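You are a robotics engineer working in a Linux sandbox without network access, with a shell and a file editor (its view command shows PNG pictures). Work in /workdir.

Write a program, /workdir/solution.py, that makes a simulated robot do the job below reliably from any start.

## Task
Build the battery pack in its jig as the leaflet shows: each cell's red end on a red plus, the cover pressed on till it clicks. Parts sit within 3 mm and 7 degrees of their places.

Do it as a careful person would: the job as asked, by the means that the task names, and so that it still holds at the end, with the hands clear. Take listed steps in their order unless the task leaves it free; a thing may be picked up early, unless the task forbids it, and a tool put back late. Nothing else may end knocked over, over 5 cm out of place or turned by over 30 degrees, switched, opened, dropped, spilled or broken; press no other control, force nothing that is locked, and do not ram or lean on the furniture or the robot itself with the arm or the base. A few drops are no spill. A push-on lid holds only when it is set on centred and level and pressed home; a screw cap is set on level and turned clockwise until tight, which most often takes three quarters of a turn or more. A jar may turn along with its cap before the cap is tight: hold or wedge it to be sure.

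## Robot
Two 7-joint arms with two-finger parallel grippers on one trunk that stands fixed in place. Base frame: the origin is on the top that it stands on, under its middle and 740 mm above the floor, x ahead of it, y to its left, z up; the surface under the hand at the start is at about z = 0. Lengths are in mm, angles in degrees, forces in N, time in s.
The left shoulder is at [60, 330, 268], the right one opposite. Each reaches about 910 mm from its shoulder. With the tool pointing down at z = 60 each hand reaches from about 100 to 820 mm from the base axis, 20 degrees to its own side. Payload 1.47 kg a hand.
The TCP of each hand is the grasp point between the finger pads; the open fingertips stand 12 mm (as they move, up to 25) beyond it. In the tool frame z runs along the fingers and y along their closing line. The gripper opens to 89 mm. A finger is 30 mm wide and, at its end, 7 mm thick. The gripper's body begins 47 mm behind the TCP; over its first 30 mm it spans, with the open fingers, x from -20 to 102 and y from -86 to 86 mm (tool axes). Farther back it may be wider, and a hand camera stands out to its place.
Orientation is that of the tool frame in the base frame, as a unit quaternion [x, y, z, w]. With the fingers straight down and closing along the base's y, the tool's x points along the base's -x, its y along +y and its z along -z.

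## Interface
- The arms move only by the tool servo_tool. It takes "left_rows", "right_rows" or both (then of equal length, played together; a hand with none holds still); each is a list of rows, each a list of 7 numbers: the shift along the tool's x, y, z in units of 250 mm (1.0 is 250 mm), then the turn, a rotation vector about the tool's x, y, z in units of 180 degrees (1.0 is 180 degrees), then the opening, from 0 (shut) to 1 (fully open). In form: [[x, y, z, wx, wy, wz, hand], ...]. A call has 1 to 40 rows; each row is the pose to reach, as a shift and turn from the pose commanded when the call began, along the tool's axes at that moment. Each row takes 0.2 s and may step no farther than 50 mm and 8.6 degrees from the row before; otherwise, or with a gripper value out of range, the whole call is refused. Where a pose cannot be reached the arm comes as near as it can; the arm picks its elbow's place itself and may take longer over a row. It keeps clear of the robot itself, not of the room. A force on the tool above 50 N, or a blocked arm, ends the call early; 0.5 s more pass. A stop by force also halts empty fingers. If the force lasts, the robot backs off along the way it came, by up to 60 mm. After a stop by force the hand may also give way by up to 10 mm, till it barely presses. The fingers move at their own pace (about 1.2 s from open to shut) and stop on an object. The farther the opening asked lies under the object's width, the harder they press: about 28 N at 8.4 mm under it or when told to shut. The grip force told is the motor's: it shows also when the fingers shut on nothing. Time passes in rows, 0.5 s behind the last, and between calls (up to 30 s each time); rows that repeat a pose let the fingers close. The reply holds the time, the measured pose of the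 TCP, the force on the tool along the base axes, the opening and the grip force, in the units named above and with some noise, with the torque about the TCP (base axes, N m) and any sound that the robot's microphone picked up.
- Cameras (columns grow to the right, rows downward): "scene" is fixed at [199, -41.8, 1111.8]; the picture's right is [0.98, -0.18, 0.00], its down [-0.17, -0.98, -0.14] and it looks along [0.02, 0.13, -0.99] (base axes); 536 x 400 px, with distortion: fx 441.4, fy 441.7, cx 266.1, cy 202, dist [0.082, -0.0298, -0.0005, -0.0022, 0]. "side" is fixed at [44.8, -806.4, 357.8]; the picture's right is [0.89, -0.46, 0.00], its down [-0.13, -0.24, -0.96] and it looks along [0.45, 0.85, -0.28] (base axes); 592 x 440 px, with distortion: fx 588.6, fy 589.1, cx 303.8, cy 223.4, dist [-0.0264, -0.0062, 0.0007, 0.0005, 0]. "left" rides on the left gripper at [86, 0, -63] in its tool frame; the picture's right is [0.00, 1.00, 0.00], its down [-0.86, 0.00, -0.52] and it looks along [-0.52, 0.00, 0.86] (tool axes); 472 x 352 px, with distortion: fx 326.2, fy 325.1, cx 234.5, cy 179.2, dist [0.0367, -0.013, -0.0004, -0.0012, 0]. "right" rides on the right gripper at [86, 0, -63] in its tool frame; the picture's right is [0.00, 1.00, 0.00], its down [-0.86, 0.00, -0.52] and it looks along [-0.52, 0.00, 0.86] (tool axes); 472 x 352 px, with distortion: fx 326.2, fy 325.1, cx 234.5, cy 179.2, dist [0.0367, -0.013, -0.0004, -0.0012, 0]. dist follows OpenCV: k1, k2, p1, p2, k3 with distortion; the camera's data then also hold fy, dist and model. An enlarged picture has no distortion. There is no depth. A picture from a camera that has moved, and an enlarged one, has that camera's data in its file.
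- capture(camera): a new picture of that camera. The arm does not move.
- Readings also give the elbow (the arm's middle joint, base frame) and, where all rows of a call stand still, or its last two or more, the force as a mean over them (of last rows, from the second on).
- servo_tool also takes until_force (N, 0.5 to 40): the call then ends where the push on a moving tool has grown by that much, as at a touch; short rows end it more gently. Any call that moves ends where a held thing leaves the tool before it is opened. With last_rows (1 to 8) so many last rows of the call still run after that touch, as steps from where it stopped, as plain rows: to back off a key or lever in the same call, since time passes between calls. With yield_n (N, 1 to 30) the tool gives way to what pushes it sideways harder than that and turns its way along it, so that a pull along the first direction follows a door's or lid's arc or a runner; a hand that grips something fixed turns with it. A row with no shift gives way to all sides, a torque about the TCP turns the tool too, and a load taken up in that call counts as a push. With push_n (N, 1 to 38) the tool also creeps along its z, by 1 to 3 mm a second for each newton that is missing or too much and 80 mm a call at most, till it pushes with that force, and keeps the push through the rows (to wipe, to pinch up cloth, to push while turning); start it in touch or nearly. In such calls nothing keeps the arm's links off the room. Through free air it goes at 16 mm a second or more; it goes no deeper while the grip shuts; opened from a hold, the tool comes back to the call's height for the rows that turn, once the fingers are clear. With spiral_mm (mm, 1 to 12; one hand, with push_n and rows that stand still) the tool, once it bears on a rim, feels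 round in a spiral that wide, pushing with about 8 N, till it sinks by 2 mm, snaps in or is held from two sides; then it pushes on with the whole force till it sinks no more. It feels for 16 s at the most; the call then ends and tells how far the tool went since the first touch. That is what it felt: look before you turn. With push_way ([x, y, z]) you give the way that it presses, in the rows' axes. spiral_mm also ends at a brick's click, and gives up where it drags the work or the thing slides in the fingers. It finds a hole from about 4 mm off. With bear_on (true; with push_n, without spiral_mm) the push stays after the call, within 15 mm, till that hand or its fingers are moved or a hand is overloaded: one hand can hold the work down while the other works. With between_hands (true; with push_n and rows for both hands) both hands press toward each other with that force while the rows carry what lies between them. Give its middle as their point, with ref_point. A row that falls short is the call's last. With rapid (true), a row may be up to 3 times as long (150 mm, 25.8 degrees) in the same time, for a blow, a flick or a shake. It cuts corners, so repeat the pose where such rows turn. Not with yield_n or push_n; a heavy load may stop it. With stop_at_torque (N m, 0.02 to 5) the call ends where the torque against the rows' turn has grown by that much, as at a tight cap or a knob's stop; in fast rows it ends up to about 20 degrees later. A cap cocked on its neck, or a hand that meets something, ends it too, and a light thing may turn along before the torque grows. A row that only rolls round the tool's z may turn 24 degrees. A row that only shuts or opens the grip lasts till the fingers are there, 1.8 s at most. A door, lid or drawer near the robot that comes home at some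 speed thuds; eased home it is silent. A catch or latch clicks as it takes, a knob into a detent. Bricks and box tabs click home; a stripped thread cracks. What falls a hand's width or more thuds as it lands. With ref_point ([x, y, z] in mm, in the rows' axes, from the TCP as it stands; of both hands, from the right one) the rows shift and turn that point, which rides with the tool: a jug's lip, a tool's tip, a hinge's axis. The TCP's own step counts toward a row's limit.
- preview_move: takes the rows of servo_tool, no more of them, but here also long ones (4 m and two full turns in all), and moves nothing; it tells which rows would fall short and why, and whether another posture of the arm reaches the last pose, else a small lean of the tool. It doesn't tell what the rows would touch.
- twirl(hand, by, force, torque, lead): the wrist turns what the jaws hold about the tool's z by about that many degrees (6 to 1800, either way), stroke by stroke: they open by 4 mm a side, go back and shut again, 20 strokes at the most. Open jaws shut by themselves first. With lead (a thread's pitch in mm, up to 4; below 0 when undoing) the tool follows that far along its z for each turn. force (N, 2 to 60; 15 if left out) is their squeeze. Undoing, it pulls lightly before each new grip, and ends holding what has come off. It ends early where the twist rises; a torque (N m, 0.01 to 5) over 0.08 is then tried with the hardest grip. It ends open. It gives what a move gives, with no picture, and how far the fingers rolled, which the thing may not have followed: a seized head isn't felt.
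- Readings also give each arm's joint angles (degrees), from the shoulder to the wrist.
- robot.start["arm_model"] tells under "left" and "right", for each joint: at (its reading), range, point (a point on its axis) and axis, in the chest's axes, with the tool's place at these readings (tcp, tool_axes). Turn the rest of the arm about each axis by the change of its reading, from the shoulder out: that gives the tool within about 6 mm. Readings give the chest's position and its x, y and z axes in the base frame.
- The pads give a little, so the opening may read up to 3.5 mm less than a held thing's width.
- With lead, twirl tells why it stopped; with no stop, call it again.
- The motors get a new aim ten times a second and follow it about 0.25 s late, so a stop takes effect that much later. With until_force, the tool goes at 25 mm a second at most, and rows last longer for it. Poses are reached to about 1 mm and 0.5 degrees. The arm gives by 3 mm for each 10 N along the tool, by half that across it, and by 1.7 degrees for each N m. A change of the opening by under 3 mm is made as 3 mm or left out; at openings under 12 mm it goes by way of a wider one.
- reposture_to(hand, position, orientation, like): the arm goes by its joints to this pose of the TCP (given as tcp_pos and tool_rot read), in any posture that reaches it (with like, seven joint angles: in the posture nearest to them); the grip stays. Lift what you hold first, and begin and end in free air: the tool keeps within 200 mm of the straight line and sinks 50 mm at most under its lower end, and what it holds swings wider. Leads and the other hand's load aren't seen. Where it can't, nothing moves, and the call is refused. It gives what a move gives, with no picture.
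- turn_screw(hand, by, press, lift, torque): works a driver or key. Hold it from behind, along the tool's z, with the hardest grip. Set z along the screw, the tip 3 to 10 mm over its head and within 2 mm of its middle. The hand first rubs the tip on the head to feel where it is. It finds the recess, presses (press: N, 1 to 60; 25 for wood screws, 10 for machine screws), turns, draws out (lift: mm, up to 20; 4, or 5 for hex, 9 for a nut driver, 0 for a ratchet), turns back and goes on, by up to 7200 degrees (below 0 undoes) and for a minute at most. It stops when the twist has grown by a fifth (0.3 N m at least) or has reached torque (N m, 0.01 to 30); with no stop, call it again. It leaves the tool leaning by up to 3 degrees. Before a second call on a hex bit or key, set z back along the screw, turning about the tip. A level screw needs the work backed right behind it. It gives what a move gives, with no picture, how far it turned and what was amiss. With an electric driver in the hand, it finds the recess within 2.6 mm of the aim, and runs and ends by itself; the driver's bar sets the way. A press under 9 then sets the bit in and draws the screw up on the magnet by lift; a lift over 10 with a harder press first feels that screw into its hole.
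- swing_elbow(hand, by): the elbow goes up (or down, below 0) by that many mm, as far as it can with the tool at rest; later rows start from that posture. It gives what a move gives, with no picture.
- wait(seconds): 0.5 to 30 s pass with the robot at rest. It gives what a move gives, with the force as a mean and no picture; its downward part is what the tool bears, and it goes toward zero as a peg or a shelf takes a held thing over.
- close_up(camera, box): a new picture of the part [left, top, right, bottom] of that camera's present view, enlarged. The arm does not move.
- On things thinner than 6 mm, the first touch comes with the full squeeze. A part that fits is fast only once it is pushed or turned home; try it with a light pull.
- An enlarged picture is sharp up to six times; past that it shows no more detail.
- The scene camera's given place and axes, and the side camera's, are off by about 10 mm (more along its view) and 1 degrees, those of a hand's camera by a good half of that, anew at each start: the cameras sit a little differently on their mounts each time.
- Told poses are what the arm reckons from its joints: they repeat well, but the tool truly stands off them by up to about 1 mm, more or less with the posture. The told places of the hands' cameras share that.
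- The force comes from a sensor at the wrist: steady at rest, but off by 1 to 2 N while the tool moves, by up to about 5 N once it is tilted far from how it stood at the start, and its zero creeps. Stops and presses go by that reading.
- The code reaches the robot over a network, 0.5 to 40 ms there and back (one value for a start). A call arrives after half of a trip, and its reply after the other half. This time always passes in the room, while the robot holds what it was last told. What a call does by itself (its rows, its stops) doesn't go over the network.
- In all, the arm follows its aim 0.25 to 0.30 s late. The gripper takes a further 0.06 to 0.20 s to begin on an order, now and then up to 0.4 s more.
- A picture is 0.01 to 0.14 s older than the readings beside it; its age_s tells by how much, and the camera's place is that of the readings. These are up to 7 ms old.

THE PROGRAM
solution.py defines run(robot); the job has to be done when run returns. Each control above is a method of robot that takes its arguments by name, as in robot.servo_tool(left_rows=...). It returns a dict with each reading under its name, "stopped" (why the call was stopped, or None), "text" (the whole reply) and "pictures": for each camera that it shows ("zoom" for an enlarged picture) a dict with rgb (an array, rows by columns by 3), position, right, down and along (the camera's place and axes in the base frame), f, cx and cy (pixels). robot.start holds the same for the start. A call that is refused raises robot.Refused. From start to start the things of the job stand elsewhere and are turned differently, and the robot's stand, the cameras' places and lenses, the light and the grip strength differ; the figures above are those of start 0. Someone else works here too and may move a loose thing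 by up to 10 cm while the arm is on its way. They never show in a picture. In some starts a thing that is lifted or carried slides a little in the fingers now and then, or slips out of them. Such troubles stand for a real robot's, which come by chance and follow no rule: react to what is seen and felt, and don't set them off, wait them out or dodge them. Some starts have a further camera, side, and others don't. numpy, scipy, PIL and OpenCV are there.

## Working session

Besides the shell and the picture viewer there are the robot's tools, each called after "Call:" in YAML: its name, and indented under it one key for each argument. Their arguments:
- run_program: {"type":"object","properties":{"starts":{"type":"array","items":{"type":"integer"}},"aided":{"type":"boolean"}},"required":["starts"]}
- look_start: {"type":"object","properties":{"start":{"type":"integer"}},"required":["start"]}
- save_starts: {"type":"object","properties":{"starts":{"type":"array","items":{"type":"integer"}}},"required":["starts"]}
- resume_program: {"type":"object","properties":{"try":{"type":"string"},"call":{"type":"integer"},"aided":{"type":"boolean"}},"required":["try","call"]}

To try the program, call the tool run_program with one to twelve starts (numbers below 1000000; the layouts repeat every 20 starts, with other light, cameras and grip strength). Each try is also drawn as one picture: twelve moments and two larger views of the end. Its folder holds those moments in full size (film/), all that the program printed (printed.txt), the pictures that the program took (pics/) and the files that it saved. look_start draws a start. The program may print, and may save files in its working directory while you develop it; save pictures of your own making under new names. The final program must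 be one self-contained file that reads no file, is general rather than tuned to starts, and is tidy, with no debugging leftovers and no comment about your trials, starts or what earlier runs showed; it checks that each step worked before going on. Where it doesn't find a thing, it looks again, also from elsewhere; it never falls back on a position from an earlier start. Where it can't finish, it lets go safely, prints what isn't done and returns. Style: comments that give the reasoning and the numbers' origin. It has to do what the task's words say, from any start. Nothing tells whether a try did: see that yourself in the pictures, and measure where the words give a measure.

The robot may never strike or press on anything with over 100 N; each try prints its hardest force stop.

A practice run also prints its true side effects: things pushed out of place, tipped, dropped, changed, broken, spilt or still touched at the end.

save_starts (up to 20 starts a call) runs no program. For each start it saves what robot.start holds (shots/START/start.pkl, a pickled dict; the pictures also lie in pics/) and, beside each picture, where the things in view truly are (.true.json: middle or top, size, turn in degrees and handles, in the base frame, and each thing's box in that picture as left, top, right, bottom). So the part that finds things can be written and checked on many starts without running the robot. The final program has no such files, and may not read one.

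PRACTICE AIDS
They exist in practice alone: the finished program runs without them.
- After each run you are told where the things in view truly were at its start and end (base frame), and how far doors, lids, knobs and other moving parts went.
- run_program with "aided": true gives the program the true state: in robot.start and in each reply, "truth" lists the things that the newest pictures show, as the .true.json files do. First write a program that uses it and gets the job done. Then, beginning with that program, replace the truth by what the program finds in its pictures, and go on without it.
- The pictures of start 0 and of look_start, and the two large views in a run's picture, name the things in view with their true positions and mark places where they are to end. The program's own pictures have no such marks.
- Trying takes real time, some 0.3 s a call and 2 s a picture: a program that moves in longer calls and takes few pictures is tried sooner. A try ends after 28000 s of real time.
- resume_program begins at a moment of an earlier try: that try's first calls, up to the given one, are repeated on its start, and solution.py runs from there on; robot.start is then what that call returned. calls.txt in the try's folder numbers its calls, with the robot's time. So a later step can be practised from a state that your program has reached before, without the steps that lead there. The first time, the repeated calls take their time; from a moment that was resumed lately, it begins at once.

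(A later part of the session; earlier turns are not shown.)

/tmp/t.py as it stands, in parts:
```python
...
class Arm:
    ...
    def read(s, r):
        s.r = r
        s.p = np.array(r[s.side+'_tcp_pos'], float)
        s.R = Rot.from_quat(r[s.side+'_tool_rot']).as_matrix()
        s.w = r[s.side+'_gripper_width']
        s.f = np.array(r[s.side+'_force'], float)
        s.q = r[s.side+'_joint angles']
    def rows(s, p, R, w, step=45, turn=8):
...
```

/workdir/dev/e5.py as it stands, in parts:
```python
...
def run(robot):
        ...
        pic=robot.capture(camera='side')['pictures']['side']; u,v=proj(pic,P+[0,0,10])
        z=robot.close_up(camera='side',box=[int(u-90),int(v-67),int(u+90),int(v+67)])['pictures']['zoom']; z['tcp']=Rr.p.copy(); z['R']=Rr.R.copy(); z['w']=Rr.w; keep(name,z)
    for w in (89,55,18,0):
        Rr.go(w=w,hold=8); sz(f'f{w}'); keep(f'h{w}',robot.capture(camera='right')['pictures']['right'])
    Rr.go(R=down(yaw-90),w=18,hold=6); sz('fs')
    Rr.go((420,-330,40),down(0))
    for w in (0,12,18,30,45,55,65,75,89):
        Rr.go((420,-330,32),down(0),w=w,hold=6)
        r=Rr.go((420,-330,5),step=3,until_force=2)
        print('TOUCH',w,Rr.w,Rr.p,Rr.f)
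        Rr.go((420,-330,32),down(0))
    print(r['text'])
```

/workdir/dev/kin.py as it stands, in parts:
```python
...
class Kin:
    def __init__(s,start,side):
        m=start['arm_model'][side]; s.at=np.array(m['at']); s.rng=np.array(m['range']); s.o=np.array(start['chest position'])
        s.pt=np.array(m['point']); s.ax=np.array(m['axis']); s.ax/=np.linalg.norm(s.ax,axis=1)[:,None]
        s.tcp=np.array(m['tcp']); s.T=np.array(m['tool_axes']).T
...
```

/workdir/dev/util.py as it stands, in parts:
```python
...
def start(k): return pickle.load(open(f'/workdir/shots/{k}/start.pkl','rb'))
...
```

```bash
mkdir -p /workdir/src; cd /workdir; cat > src/10_head.py <<'EOF'
"""Builds the battery pack in its jig, in the leaflet's order.

Three cells, the two cells between them, two contact strips, the circuit board, the
release button, the cover.  The right arm does all of it with its own camera: the bench
stands in a corner, where the left arm has no room for its elbow.

Lengths are in mm, angles in degrees, forces in N; a pose is a 4 x 4 matrix.  Sizes of the
parts were triangulated from enlarged hand-camera pictures and are good to about 0.3 mm.
"""
import itertools
import math

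import cv2
import numpy as np
from scipy.spatial.transform import Rotation


class Trouble(Exception):
    """A step went wrong, but may be tried again."""


class GiveUp(Exception):
    """The job cannot be finished."""


# ----------------------------------------------------------------------------- geometry

def rot(axis, degrees):
    """Rotation matrix about 'x', 'y' or 'z'."""
    c, s = math.cos(math.radians(degrees)), math.sin(math.radians(degrees))
    return np.array({'x': [[1, 0, 0], [0, c, -s], [0, s, c]],
                     'y': [[c, 0, s], [0, 1, 0], [-s, 0, c]],
                     'z': [[c, -s, 0], [s, c, 0], [0, 0, 1]]}[axis], float)


def pose(place=(0, 0, 0), turn=None):
    matrix = np.eye(4)
    matrix[:3, 3] = place
    if turn is not None:
        matrix[:3, :3] = turn
    return matrix


def inverse(matrix):
    return pose(-matrix[:3, :3].T @ matrix[:3, 3], matrix[:3, :3].T)


def carried(matrix, points):
    return np.asarray(points, float) @ matrix[:3, :3].T + matrix[:3, 3]


def raised(matrix, height):
    return pose((0, 0, height)) @ matrix


def nudge(six):
    """Pose from a shift and a rotation vector."""
    return pose(six[:3], Rotation.from_rotvec(six[3:], degrees=True).as_matrix())


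def six_of(matrix):
    return np.r_[matrix[:3, 3], Rotation.from_matrix(matrix[:3, :3]).as_rotvec(degrees=True)]


def apart(first, second):
    """Distance and angle between two poses."""
    six = six_of(inverse(first) @ second)
    return np.linalg.norm(six[:3]), np.linalg.norm(six[3:])


def heading(matrix):
    return math.degrees(math.atan2(matrix[1, 0], matrix[0, 0]))


def slant(matrix):
    """Angle between a pose's z axis and the vertical."""
    return math.degrees(math.acos(min(1.0, abs(matrix[2, 2]))))


def wrap(degrees):
    return (degrees + 180) % 360 - 180


def unit(vector):
    return vector / np.linalg.norm(vector)


def corners(low, high):
    return np.array(list(itertools.product(*zip(low, high))), float)


def downward(yaw, pitch=0.0):
    """Tool turn with the fingers down and the camera looking toward the heading yaw;
    a pitch swings fingers and camera further that way."""
    return rot('z', yaw) @ rot('y', -pitch) @ np.diag([-1.0, 1.0, -1.0])

EOF
cat > src/20_arm.py <<'EOF'

# ---------------------------------------------------------------------------------- arm

FULL_OPENING = 89.0


def tip_reach(opening):
    """How far the fingertips stand beyond the TCP.  They swing on links of 55 mm, which
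    matches touches on the bench at nine openings to 0.3 mm."""
    return 25.2 - 55 + math.sqrt(55 ** 2 - ((opening - 18) / 2) ** 2)


def finger_boxes(opening):
    """Pads, their backing bars and the links, as (low, high) in the tool frame."""
    tip, half = tip_reach(opening), opening / 2
    boxes = []
    for x, inner, outer, back, front in ((16, 0, 6.2, 40, 0), (8, 6, 12.5, 40, 7), (14, 2, 20, 60, 36)):
        boxes.append(((-x, half + inner, tip - back), (x, half + outer, tip - front)))
        boxes.append(((-x, -half - outer, tip - back), (x, -half - inner, tip - front)))
    return boxes


def hand_points(opening):
    """Outermost points of the gripper, its camera and the wrist, in the tool frame."""
    half = opening / 2
    boxes = finger_boxes(opening) + [
        ((-8, -half - 42, -77), (8, half + 42, -55)),      # outer links
        ((-22, -50, -80), (22, 50, -47)),                  # body
        ((60, -20, -85), (102, 20, -47)),                  # camera
        ((-60, -16, -125), (60, 16, -85)),                 # its bracket and counterpart
        ((-45, -45, -270), (45, 45, -150))]                # wrist
    return np.vstack([corners(*box) for box in boxes])


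class Kinematics:
    """Closed form for this arm: three joints meet in the shoulder, two in the wrist, and
    the last axis stands beside the wrist.  The link sizes come from the robot's model."""

    def __init__(self, start, side):
        model = start['arm_model'][side]
        chest = pose(start['chest position'], np.array(start['chest axes']).T)
        moved, points, axes = chest, [], []
        for angle, point, axis in zip(model['at'], model['point'], model['axis']):
            points.append(carried(moved, point))
            axes.append(moved[:3, :3] @ axis)
            to_zero = nudge(np.r_[0, 0, 0, -angle * unit(np.array(axis))])
            moved = moved @ pose(point) @ to_zero @ inverse(pose(point))
        self.shoulder = points[0]
        self.upper, self.fore = points[3] - points[0], points[4] - points[3]
        self.hand = carried(moved, model['tcp']) - points[4]
        self.signs = np.array([np.sign(axis[2 - k % 2]) for k, axis in enumerate(axes)])
        self.limits = np.array(model['range'])
        self.tool = np.diag([-1.0, -1.0, 1.0])      # the tool's axes with all joints at zero

    def forward(self, joints):
        """Tool pose, elbow and wrist."""
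        q = joints * self.signs
        turn = rot('z', q[0]) @ rot('y', q[1]) @ rot('z', q[2])
        elbow = self.shoulder + turn @ self.upper
        turn = turn @ rot('y', q[3])
        wrist = elbow + turn @ self.fore
        turn = turn @ rot('z', q[4]) @ rot('y', q[5])
        return pose(wrist + turn @ self.hand, turn @ rot('z', q[6]) @ self.tool), elbow, wrist

    def postures(self, tool):
        """Joint angles that reach a tool pose, for every 4 degrees of the last joint."""
        def frame(first, second):
            normal = unit(np.cross(first, second))
            return np.c_[unit(first), normal, np.cross(unit(first), normal)]

        def angle(sine, cosine):
            return math.degrees(math.atan2(sine, cosine))

        a, b = np.linalg.norm(self.upper), np.linalg.norm(self.fore)
        straight = angle(*self.upper[::2]) - angle(*self.fore[::2])
        found = []
        for q7 in range(-172, 173, 4):
            wrist_turn = tool[:3, :3] @ self.tool @ rot('z', -q7)
            span = tool[:3, 3] - wrist_turn @ self.hand - self.shoulder
            bend = (span @ span - a * a - b * b) / (2 * a * b)
            if abs(bend) > 1:
                continue
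            q4 = straight + math.degrees(math.acos(bend))
            own_span, own_axis = self.upper + rot('y', q4) @ self.fore, rot('y', q4)[:, 2]
            # The forearm's axis lies on a cone about the span, and square to joint 6.
            along, hinge = unit(span), wrist_turn[:, 1]
            cone = own_axis @ unit(own_span)
            across = hinge - (hinge @ along) * along
            share = -cone * (hinge @ along) / (math.sqrt(1 - cone ** 2) * np.linalg.norm(across) + 1e-9)
            if abs(share) > 1:
                continue
            for sign in (1, -1):
                aside = share * unit(across) + sign * math.sqrt(1 - share ** 2) * np.cross(along, unit(across))
                turn = frame(along, aside) @ frame(own_span, own_axis).T
                rest = (turn @ rot('y', q4)).T @ wrist_turn
                q5, q6 = angle(-rest[0, 1], rest[1, 1]), angle(-rest[2, 0], rest[2, 2])
                q1, q3 = angle(turn[1, 2], turn[0, 2]), angle(turn[2, 1], -turn[2, 0])
                q2 = angle(math.hypot(turn[0, 2], turn[1, 2]), turn[2, 2])
                for shoulder in ((q1, q2, q3), (wrap(q1 + 180), -q2, wrap(q3 + 180))):
                    joints = np.array([*shoulder, q4, q5, q6, q7]) * self.signs
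                    if self.margins(joints).min() > 2:
                        found.append(joints)
        return found

    def margins(self, joints):
        return np.minimum(joints - self.limits[:, 0], self.limits[:, 1] - joints)


class Arm:
    """One arm: keeps the commanded pose, from which the rows of a call are counted."""

    def __init__(self, robot, side):
        self.robot, self.side = robot, side
        self.kinematics = Kinematics(robot.start, side)
        self.read(robot.start)
        self.aim, self.aim_opening = self.tool, FULL_OPENING

    def read(self, reply):
        side = self.side
        self.reply = reply
        self.tool = pose(reply[side + '_tcp_pos'], Rotation.from_quat(reply[side + '_tool_rot']).as_matrix())
        self.joints = np.array(reply[side + '_joint angles'], float)
        self.force = np.array(reply[side + '_force'], float)
        self.opening = float(reply[side + '_gripper_width'])

    def rows_to(self, goal, step):
        six = six_of(inverse(self.aim) @ goal)
        count = max(1, math.ceil(np.linalg.norm(six[:3]) / step), math.ceil(np.linalg.norm(six[3:]) / 8))
        row = np.r_[six[:3] / 250, six[3:] / 180] / count
        return [[*map(float, row * k), self.aim_opening / FULL_OPENING] for k in range(1, count + 1)]

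    def servo(self, rows, **options):
        self.read(self.robot.servo_tool(**{self.side + '_rows': rows}, **options))

    def line(self, goal, step=30.0, until=None):
        """Straight move, step mm a row; until is the push that ends it.  True on arrival."""
        origin = self.aim
        step = max(step, apart(origin, goal)[0] / 39)
        self.servo(self.rows_to(goal, step), **({'until_force': until} if until else {}))
        distance, angle = apart(self.tool, goal)
        stopped = self.reply['stopped'] or ''
        if not stopped and distance < 3 and angle < 2:      # thrice the arm's stated scatter
            self.aim = goal
            return True
        self.aim = self.tool
        if "on the row's line" in stopped:
            way = six_of(inverse(origin) @ goal)
            got = six_of(inverse(origin) @ self.tool)[:3] @ way[:3] / max(way[:3] @ way[:3], 1e-6)
            self.aim = origin @ nudge(way * got)
        return False

    def can_reach(self, goal):
        """Asks the robot whether a straight move would be cut short by a limit or its own body."""
        reply = self.robot.preview_move(**{self.side + '_rows': self.rows_to(goal, 20)})
        return 'would fall short' not in reply['text']

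    def set_opening(self, opening):
        self.aim_opening = float(np.clip(opening, 0, FULL_OPENING))
        self.servo(self.rows_to(self.aim, 1))

    def jump(self, joints):
        """Moves along the straight line in joint space.  False if the robot refuses."""
        goal = self.kinematics.forward(joints)[0]
        try:
            self.read(self.robot.reposture_to(
                hand=self.side, position=goal[:3, 3].tolist(), like=joints.tolist(),
                orientation=Rotation.from_matrix(goal[:3, :3]).as_quat().tolist()))
        except self.robot.Refused:
            return False
        self.aim = goal
        if self.reply['stopped']:
            self.aim = self.tool
            raise Trouble('the move was stopped: ' + self.reply['stopped'])
        return True

    def rest(self):
        self.read(self.robot.wait(seconds=0.5))

EOF
cat > dev/harness.py <<'EOF'


# ===== development harness (not part of the final program) =====
import pickle as _pk, time as _tm
class _Rec:
    def __init__(s, robot):
        s._r = robot; s.start = robot.start; s.Refused = robot.Refused; s.log = [('start', {}, robot.start)]; s.f = open('calls.log', 'w')
    def __getattr__(s, name):
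        fn = getattr(s._r, name)
        def call(**k):
            try:
                r = fn(**k)
            except s.Refused as e:
                s.log.append((name, k, str(e))); print(len(s.log)-1, name, 'REFUSED', e, {a: np.round(b, 1).tolist() for a, b in k.items() if a in ('position', 'like')}, file=s.f, flush=True); raise
            s.log.append((name, k, r))
            opt = {a: b for a, b in k.items() if not a.endswith('rows') and a not in ('hand', 'position', 'orientation', 'like', 'camera')}
            if 'right_tcp_pos' in r:
                extra = {a: b for a, b in r.items() if not a.startswith(('left', 'right_', 'chest', 'right joints')) and a not in ('stopped', 'text', 'time', 'truth', 'pictures')}
                print(len(s.log)-1, name[:5], opt or '', 't', r['time'], r['right_tcp_pos'], 'f', r['right_force'], 'w', r['right_gripper_width'], r['right_gripper_force'], 'q', np.round(r['right_joint angles']).astype(int).tolist(), (r['stopped'] or '')[:150], extra or '', file=s.f, flush=True)
            else:
                print(len(s.log)-1, name[:7], opt or '', r['text'][:220] if name == 'preview_move' else '', file=s.f, flush=True)
            return r
        return call
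_REC = None
def dbg(*a):
    if _REC is not None:
        with np.printoptions(precision=2, suppress=True, linewidth=200):
            print('   #', *a, file=_REC.f, flush=True)
_run = run
def run(robot):
    global _REC
    _REC = _Rec(robot)
    try:
        _run(_REC)
    finally:
        _pk.dump(_REC.log, open('log.pkl', 'wb'))
EOF
cat > dev/e7.py <<'EOF'
def run(robot):
    L, A = Arm(robot,'left'), Arm(robot,'right')
    print(L.jump(np.r_[0,-10,0,35,0,120,L.joints[6]]), L.joints)
    A.line(raised(A.aim, 380-A.aim[2,3]))
    def go(T):
        qs=A.kinematics.postures(T); K=A.kinematics
        q=min(qs,key=lambda q: np.maximum(25-K.margins(q),0).sum()*2-K.forward(q)[1][2]*.3+abs(q[4])*.2+np.abs(q-A.joints).sum()*.05)
        ok=A.jump(q); A.rest()
    for x,y,yaw,pitch in ((300,0,0,15),(270,130,0,-15),(270,-110,0,-15),(270,-350,0,-15),(400,-400,0,0)):
        go(pose((x,y,380),downward(yaw,pitch))); robot.capture(camera='right')
    robot.capture(camera='scene')
    t=[t for t in robot.start['truth'] if t['name']=='contact strip'] if isinstance(robot.start['truth'],list) else None
    c=np.array(min(t,key=lambda t:t['centre'][0])['centre'])+[-84,-206,0]; c[2]=0
    J=pose(c,rot('z',-81))
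    go(J@pose((9,0,250),downward(90)))
    for x,y,z,yaw in ((9,40,150,90),(9,40,290,90),(49,0,150,0),(9,-40,150,-90),(-31,0,150,180)):
        go(J@pose((x,y,z),downward(yaw)))
        hw=90 if z<200 else 58; v=(105 if z<200 else 62)
        robot.close_up(camera='right',box=[235-hw,int(v-hw*.746),235+hw,int(v+hw*.746)])
EOF
cat src/10_head.py src/20_arm.py dev/e7.py dev/harness.py > solution.py
cat src/10_head.py src/20_arm.py > /tmp/t.py; cat >> /tmp/t.py <<'EOF'
import pickle,time
d=pickle.load(open('/workdir/shots/0/start.pkl','rb'))
for side in ('left','right'):
    K=Kinematics(d,side); T=K.forward(np.array(d[side+'_joint angles']))[0]; t=time.time(); qs=K.postures(T); print(T[:3,3],d[side+'_tcp_pos'],len(qs),max(apart(K.forward(q)[0],T) for q in qs),time.time()-t,K.signs,K.upper,K.fore,K.hand)
EOF
python3 /tmp/t.py
```

```text
[389.36914292 509.15161675 313.90434791] [389.4, 508.8, 313.7] 105 (np.float64(2.8356322616719093e-06), np.float64(5.543611103132464e-09)) 0.03278374671936035 [-1.  1. -1.  1. -1.  1. -1.] [5.24849964e+01 1.85370872e-02 2.93021754e+02] [-7.75380121e+01 -5.37919474e-02  3.42492487e+02] [-7.60997094e+01 -2.31899693e-02  2.46783551e+02]
[ 550.14571173 -330.76358843  215.79090877] [550.1, -330.9, 216.2] 80 (np.float64(7.022103703501879e-07), np.float64(9.904047717850704e-09)) 0.019075393676757812 [1. 1. 1. 1. 1. 1. 1.] [ 5.24680127e+01 -3.20142831e-02  2.93057628e+02] [-7.75337268e+01 -2.07244699e-05  3.42506615e+02] [-7.61122604e+01  8.77415251e-02  2.46766857e+02]
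```

Call:
run_program:
  starts: [0,1,3,10,15,16,19,7]
  aided: true

```text
start 0: the program ran to its end; ended at 45 s after 35 calls; force stops 0; side effects: none; picture: runs/008_start0/film.png
truly, at the start (base frame, mm): battery cell middle [242.0, 366.0, 15.0], turned -81.0 degrees; battery cell middle [248.0, 334.0, 15.0], turned -81.0 degrees; battery cell middle [253.0, 301.0, 15.0], turned -81.0 degrees; battery cell middle [258.0, 268.0, 15.0], turned -81.0 degrees; battery cell middle [263.0, 236.0, 15.0], turned -81.0 degrees; contact strip middle [342.0, 280.0, 20.0], turned -81.0 degrees; contact strip middle [382.0, 286.0, 20.0], turned -81.0 degrees; circuit board middle [372.0, -216.0, 7.0], turned -4.0 degrees; release button middle [158.0, -62.0, 23.0], turned 113.0 degrees; battery cover middle [142.0, -195.0, 21.0], turned -148.0 degrees; short breaker point middle [399.0, -558.0, 84.0], turned -81.0 degrees; battery leaflet middle [530.0, 93.0, 133.0], turned -88.0 degrees
truly, at the end (base frame, mm): battery cell middle [242.0, 366.0, 15.0], turned -81.0 degrees; battery cell middle [248.0, 334.0, 15.0], turned -81.0 degrees; battery cell middle [253.0, 301.0, 15.0], turned -81.0 degrees; battery cell middle [258.0, 268.0, 15.0], turned -81.0 degrees; battery cell middle [263.0, 236.0, 15.0], turned -81.0 degrees; contact strip middle [342.0, 280.0, 20.0], turned -81.0 degrees; contact strip middle [382.0, 286.0, 20.0], turned -81.0 degrees; circuit board middle [372.0, -216.0, 7.0], turned -4.0 degrees; release button middle [158.0, -62.0, 23.0], turned 113.0 degrees; battery cover middle [142.0, -195.0, 21.0], turned -148.0 degrees; battery lower shell middle [258.0, 74.0, 22.0], turned -81.0 degrees; battery leaflet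 middle [530.0, 93.0, 133.0], turned -88.0 degrees
True [ -3.9 -10.    1.7  34.9   1.8 120.  145.8]

start 1: the program ran to its end; ended at 43 s after 35 calls; force stops 0; side effects: none; picture: runs/008_start1/film.png
truly, at the start (base frame, mm): battery cell middle [242.0, 216.0, 15.0], turned -81.0 degrees; battery cell middle [248.0, 184.0, 15.0], turned -81.0 degrees; battery cell middle [253.0, 151.0, 15.0], turned -81.0 degrees; battery cell middle [258.0, 118.0, 15.0], turned -81.0 degrees; battery cell middle [264.0, 86.0, 15.0], turned -81.0 degrees; contact strip middle [342.0, 130.0, 20.0], turned -81.0 degrees; contact strip middle [382.0, 136.0, 20.0], turned -81.0 degrees; circuit board middle [498.0, -396.0, 7.0], turned -78.0 degrees; release button middle [375.0, -18.0, 23.0], turned -162.0 degrees; battery cover middle [206.0, -315.0, 21.0], turned 105.0 degrees; battery leaflet middle [542.0, -24.0, 133.0], turned -91.0 degrees; battery lower shell middle [258.0, -76.0, 22.0], turned -81.0 degrees
truly, at the end (base frame, mm): battery cell middle [242.0, 216.0, 15.0], turned -81.0 degrees; battery cell middle [248.0, 184.0, 15.0], turned -81.0 degrees; battery cell middle [253.0, 151.0, 15.0], turned -81.0 degrees; battery cell middle [258.0, 118.0, 15.0], turned -81.0 degrees; battery cell middle [264.0, 86.0, 15.0], turned -81.0 degrees; contact strip middle [342.0, 130.0, 20.0], turned -81.0 degrees; contact strip middle [382.0, 136.0, 20.0], turned -81.0 degrees; circuit board middle [498.0, -396.0, 7.0], turned -78.0 degrees; release button middle [375.0, -18.0, 23.0], turned -162.0 degrees; battery cover middle [206.0, -315.0, 21.0], turned 105.0 degrees; battery lower shell middle [258.0, -76.0, 22.0], turned -81.0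 degrees; battery leaflet middle [542.0, -24.0, 133.0], turned -91.0 degrees
True [ -2.5  -9.6   1.1  34.3   1.2 120.3 166. ]

start 3: the program ran to its end; ended at 44 s after 35 calls; force stops 0; side effects: none; picture: runs/008_start3/film.png
truly, at the start (base frame, mm): battery cell middle [292.0, 216.0, 15.0], turned -81.0 degrees; battery cell middle [298.0, 184.0, 15.0], turned -81.0 degrees; battery cell middle [303.0, 151.0, 15.0], turned -81.0 degrees; battery cell middle [308.0, 118.0, 15.0], turned -81.0 degrees; battery cell middle [313.0, 86.0, 15.0], turned -81.0 degrees; contact strip middle [392.0, 130.0, 20.0], turned -81.0 degrees; contact strip middle [432.0, 136.0, 20.0], turned -81.0 degrees; circuit board middle [433.0, -169.0, 7.0], turned -97.0 degrees; release button middle [175.0, -184.0, 23.0], turned 78.0 degrees; battery cover middle [232.0, -395.0, 21.0], turned 76.0 degrees; battery lower shell middle [308.0, -76.0, 22.0], turned -81.0 degrees; battery leaflet middle [608.0, 34.0, 133.0], turned -84.0 degrees
truly, at the end (base frame, mm): battery cell middle [292.0, 216.0, 15.0], turned -81.0 degrees; battery cell middle [298.0, 184.0, 15.0], turned -81.0 degrees; battery cell middle [303.0, 151.0, 15.0], turned -81.0 degrees; battery cell middle [308.0, 118.0, 15.0], turned -81.0 degrees; battery cell middle [313.0, 86.0, 15.0], turned -81.0 degrees; contact strip middle [392.0, 130.0, 20.0], turned -81.0 degrees; contact strip middle [432.0, 136.0, 20.0], turned -81.0 degrees; circuit board middle [433.0, -169.0, 7.0], turned -97.0 degrees; release button middle [175.0, -184.0, 23.0], turned 78.0 degrees; battery cover middle [232.0, -395.0, 21.0], turned 76.0 degrees; battery lower shell middle [308.0, -76.0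, 22.0], turned -81.0 degrees; battery leaflet middle [608.0, 34.0, 133.0], turned -84.0 degrees
True [   2.5  -10.    -1.    34.9   -1.4  120.  -155.5]

start 10: the program ran to its end; ended at 44 s after 35 calls; force stops 0; side effects: none; picture: runs/008_start10/film.png
truly, at the start (base frame, mm): battery cell middle [292.0, 216.0, 15.0], turned -81.0 degrees; battery cell middle [298.0, 184.0, 15.0], turned -81.0 degrees; battery cell middle [303.0, 151.0, 15.0], turned -81.0 degrees; battery cell middle [308.0, 118.0, 15.0], turned -81.0 degrees; battery cell middle [313.0, 86.0, 15.0], turned -81.0 degrees; contact strip middle [392.0, 130.0, 20.0], turned -81.0 degrees; contact strip middle [432.0, 136.0, 20.0], turned -81.0 degrees; circuit board middle [507.0, -351.0, 7.0], turned 7.0 degrees; release button middle [429.0, -37.0, 23.0], turned -173.0 degrees; battery cover middle [252.0, -357.0, 21.0], turned 178.0 degrees; battery lower shell middle [308.0, -76.0, 22.0], turned -81.0 degrees; battery leaflet middle [605.0, 43.0, 133.0], turned -82.0 degrees
truly, at the end (base frame, mm): battery cell middle [292.0, 216.0, 15.0], turned -81.0 degrees; battery cell middle [298.0, 184.0, 15.0], turned -81.0 degrees; battery cell middle [303.0, 151.0, 15.0], turned -81.0 degrees; battery cell middle [308.0, 118.0, 15.0], turned -81.0 degrees; battery cell middle [313.0, 86.0, 15.0], turned -81.0 degrees; contact strip middle [392.0, 130.0, 20.0], turned -81.0 degrees; contact strip middle [432.0, 136.0, 20.0], turned -81.0 degrees; circuit board middle [507.0, -351.0, 7.0], turned 7.0 degrees; release button middle [429.0, -37.0, 23.0], turned -173.0 degrees; battery cover middle [252.0, -357.0, 21.0], turned 178.0 degrees; battery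 lower shell middle [308.0, -76.0, 22.0], turned -81.0 degrees; battery leaflet middle [605.0, 43.0, 133.0], turned -82.0 degrees
True [ -2.2  -9.2   0.8  33.5   1.4 120.9 127.9]

start 15: the program ran to its end; ended at 45 s after 35 calls; force stops 0; side effects: none; picture: runs/008_start15/film.png
truly, at the start (base frame, mm): battery cell middle [292.0, 216.0, 15.0], turned -81.0 degrees; battery cell middle [298.0, 184.0, 15.0], turned -81.0 degrees; battery cell middle [303.0, 151.0, 15.0], turned -81.0 degrees; battery cell middle [308.0, 118.0, 15.0], turned -81.0 degrees; battery cell middle [313.0, 86.0, 15.0], turned -81.0 degrees; contact strip middle [392.0, 130.0, 20.0], turned -81.0 degrees; contact strip middle [432.0, 136.0, 20.0], turned -81.0 degrees; circuit board middle [621.0, -338.0, 7.0], turned 87.0 degrees; release button middle [395.0, -353.0, 23.0], turned 146.0 degrees; battery cover middle [241.0, -354.0, 21.0], turned 157.0 degrees; battery lower shell middle [308.0, -76.0, 22.0], turned -81.0 degrees; battery leaflet middle [606.0, 45.0, 133.0], turned -83.0 degrees
truly, at the end (base frame, mm): battery cell middle [292.0, 216.0, 15.0], turned -81.0 degrees; battery cell middle [298.0, 184.0, 15.0], turned -81.0 degrees; battery cell middle [303.0, 151.0, 15.0], turned -81.0 degrees; battery cell middle [308.0, 118.0, 15.0], turned -81.0 degrees; battery cell middle [313.0, 86.0, 15.0], turned -81.0 degrees; contact strip middle [392.0, 130.0, 20.0], turned -81.0 degrees; contact strip middle [432.0, 136.0, 20.0], turned -81.0 degrees; circuit board middle [621.0, -338.0, 7.0], turned 87.0 degrees; release button middle [395.0, -353.0, 23.0], turned 146.0 degrees; battery cover middle [241.0, -354.0, 21.0], turned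 157.0 degrees; battery lower shell middle [308.0, -76.0, 22.0], turned -81.0 degrees; battery leaflet middle [606.0, 45.0, 133.0], turned -83.0 degrees
True [   3.4  -10.2   -1.7   35.3   -1.5  119.9 -159.3]

start 16: the program ran to its end; ended at 45 s after 35 calls; force stops 0; side effects: none; picture: runs/008_start16/film.png
truly, at the start (base frame, mm): battery cell middle [192.0, 316.0, 15.0], turned -81.0 degrees; battery cell middle [198.0, 284.0, 15.0], turned -81.0 degrees; battery cell middle [203.0, 251.0, 15.0], turned -81.0 degrees; battery cell middle [208.0, 218.0, 15.0], turned -81.0 degrees; battery cell middle [213.0, 186.0, 15.0], turned -81.0 degrees; contact strip middle [292.0, 230.0, 20.0], turned -81.0 degrees; contact strip middle [332.0, 236.0, 20.0], turned -81.0 degrees; circuit board middle [344.0, -204.0, 7.0], turned 84.0 degrees; release button middle [378.0, -332.0, 23.0], turned -117.0 degrees; battery cover middle [150.0, -189.0, 21.0], turned -42.0 degrees; battery leaflet middle [523.0, 46.0, 133.0], turned -84.0 degrees; battery lower shell middle [208.0, 24.0, 22.0], turned -81.0 degrees
truly, at the end (base frame, mm): battery cell middle [192.0, 316.0, 15.0], turned -81.0 degrees; battery cell middle [198.0, 284.0, 15.0], turned -81.0 degrees; battery cell middle [203.0, 251.0, 15.0], turned -81.0 degrees; battery cell middle [208.0, 218.0, 15.0], turned -81.0 degrees; battery cell middle [213.0, 186.0, 15.0], turned -81.0 degrees; contact strip middle [292.0, 230.0, 20.0], turned -81.0 degrees; contact strip middle [332.0, 236.0, 20.0], turned -81.0 degrees; circuit board middle [344.0, -204.0, 7.0], turned 84.0 degrees; release button middle [378.0, -332.0, 23.0], turned -117.0 degrees; battery cover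 middle [150.0, -189.0, 21.0], turned -42.0 degrees; battery lower shell middle [208.0, 24.0, 22.0], turned -81.0 degrees; battery leaflet middle [523.0, 46.0, 133.0], turned -84.0 degrees
True [ -1.8 -10.2   0.9  35.3   0.7 119.9 148.3]

start 19: the program ran to its end; ended at 45 s after 35 calls; force stops 0; side effects: none; picture: runs/008_start19/film.png
truly, at the start (base frame, mm): battery cell middle [243.0, 366.0, 15.0], turned -81.0 degrees; battery cell middle [248.0, 334.0, 15.0], turned -81.0 degrees; battery cell middle [253.0, 301.0, 15.0], turned -81.0 degrees; battery cell middle [258.0, 268.0, 15.0], turned -81.0 degrees; battery cell middle [263.0, 236.0, 15.0], turned -81.0 degrees; contact strip middle [342.0, 280.0, 20.0], turned -81.0 degrees; contact strip middle [382.0, 286.0, 20.0], turned -81.0 degrees; circuit board middle [373.0, -290.0, 7.0], turned 55.0 degrees; release button middle [370.0, -38.0, 23.0], turned -156.0 degrees; battery cover middle [139.0, -157.0, 21.0], turned 17.0 degrees; battery leaflet middle [576.0, 95.0, 133.0], turned -78.0 degrees; battery lower shell middle [258.0, 74.0, 22.0], turned -81.0 degrees
truly, at the end (base frame, mm): battery cell middle [243.0, 366.0, 15.0], turned -81.0 degrees; battery cell middle [248.0, 334.0, 15.0], turned -81.0 degrees; battery cell middle [253.0, 301.0, 15.0], turned -81.0 degrees; battery cell middle [258.0, 268.0, 15.0], turned -81.0 degrees; battery cell middle [263.0, 236.0, 15.0], turned -81.0 degrees; contact strip middle [342.0, 280.0, 20.0], turned -81.0 degrees; contact strip middle [382.0, 286.0, 20.0], turned -81.0 degrees; circuit board middle [373.0, -290.0, 7.0], turned 55.0 degrees; release button middle [370.0, -38.0, 23.0], turned -156.0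 degrees; battery cover middle [139.0, -157.0, 21.0], turned 17.0 degrees; battery lower shell middle [258.0, 74.0, 22.0], turned -81.0 degrees; battery leaflet middle [576.0, 95.0, 133.0], turned -78.0 degrees
True [ -4.6 -10.3   2.1  35.5   2.1 119.7 154.9]

start 7: the program ran to its end; ended at 46 s after 35 calls; force stops 0; side effects: none; picture: runs/008_start7/film.png
truly, at the start (base frame, mm): battery cell middle [292.0, 216.0, 15.0], turned -81.0 degrees; battery cell middle [298.0, 184.0, 15.0], turned -81.0 degrees; battery cell middle [303.0, 151.0, 15.0], turned -81.0 degrees; battery cell middle [308.0, 118.0, 15.0], turned -81.0 degrees; battery cell middle [313.0, 86.0, 15.0], turned -81.0 degrees; contact strip middle [392.0, 130.0, 20.0], turned -81.0 degrees; contact strip middle [432.0, 136.0, 20.0], turned -81.0 degrees; circuit board middle [435.0, -467.0, 7.0], turned -14.0 degrees; release button middle [437.0, -88.0, 23.0], turned -33.0 degrees; battery cover middle [348.0, -306.0, 21.0], turned 114.0 degrees; battery lower shell middle [308.0, -76.0, 22.0], turned -81.0 degrees; battery leaflet middle [610.0, -64.0, 133.0], turned -80.0 degrees
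truly, at the end (base frame, mm): battery cell middle [292.0, 216.0, 15.0], turned -81.0 degrees; battery cell middle [298.0, 184.0, 15.0], turned -81.0 degrees; battery cell middle [303.0, 151.0, 15.0], turned -81.0 degrees; battery cell middle [308.0, 118.0, 15.0], turned -81.0 degrees; battery cell middle [313.0, 86.0, 15.0], turned -81.0 degrees; contact strip middle [392.0, 130.0, 20.0], turned -81.0 degrees; contact strip middle [432.0, 136.0, 20.0], turned -81.0 degrees; circuit board middle [435.0, -467.0, 7.0], turned -14.0 degrees; release button middle [437.0, -88.0, 23.0], turned -33.0 degrees; battery cover middle [348.0, -306.0, 21.0], turned 114.0 degrees; battery lower shell middle [308.0, -76.0, 22.0], turned -81.0 degrees; battery leaflet middle [610.0, -64.0, 133.0], turned -80.0 degrees
True [ -2.   -8.7   0.9  32.7   1.  121.2 159.4]
```

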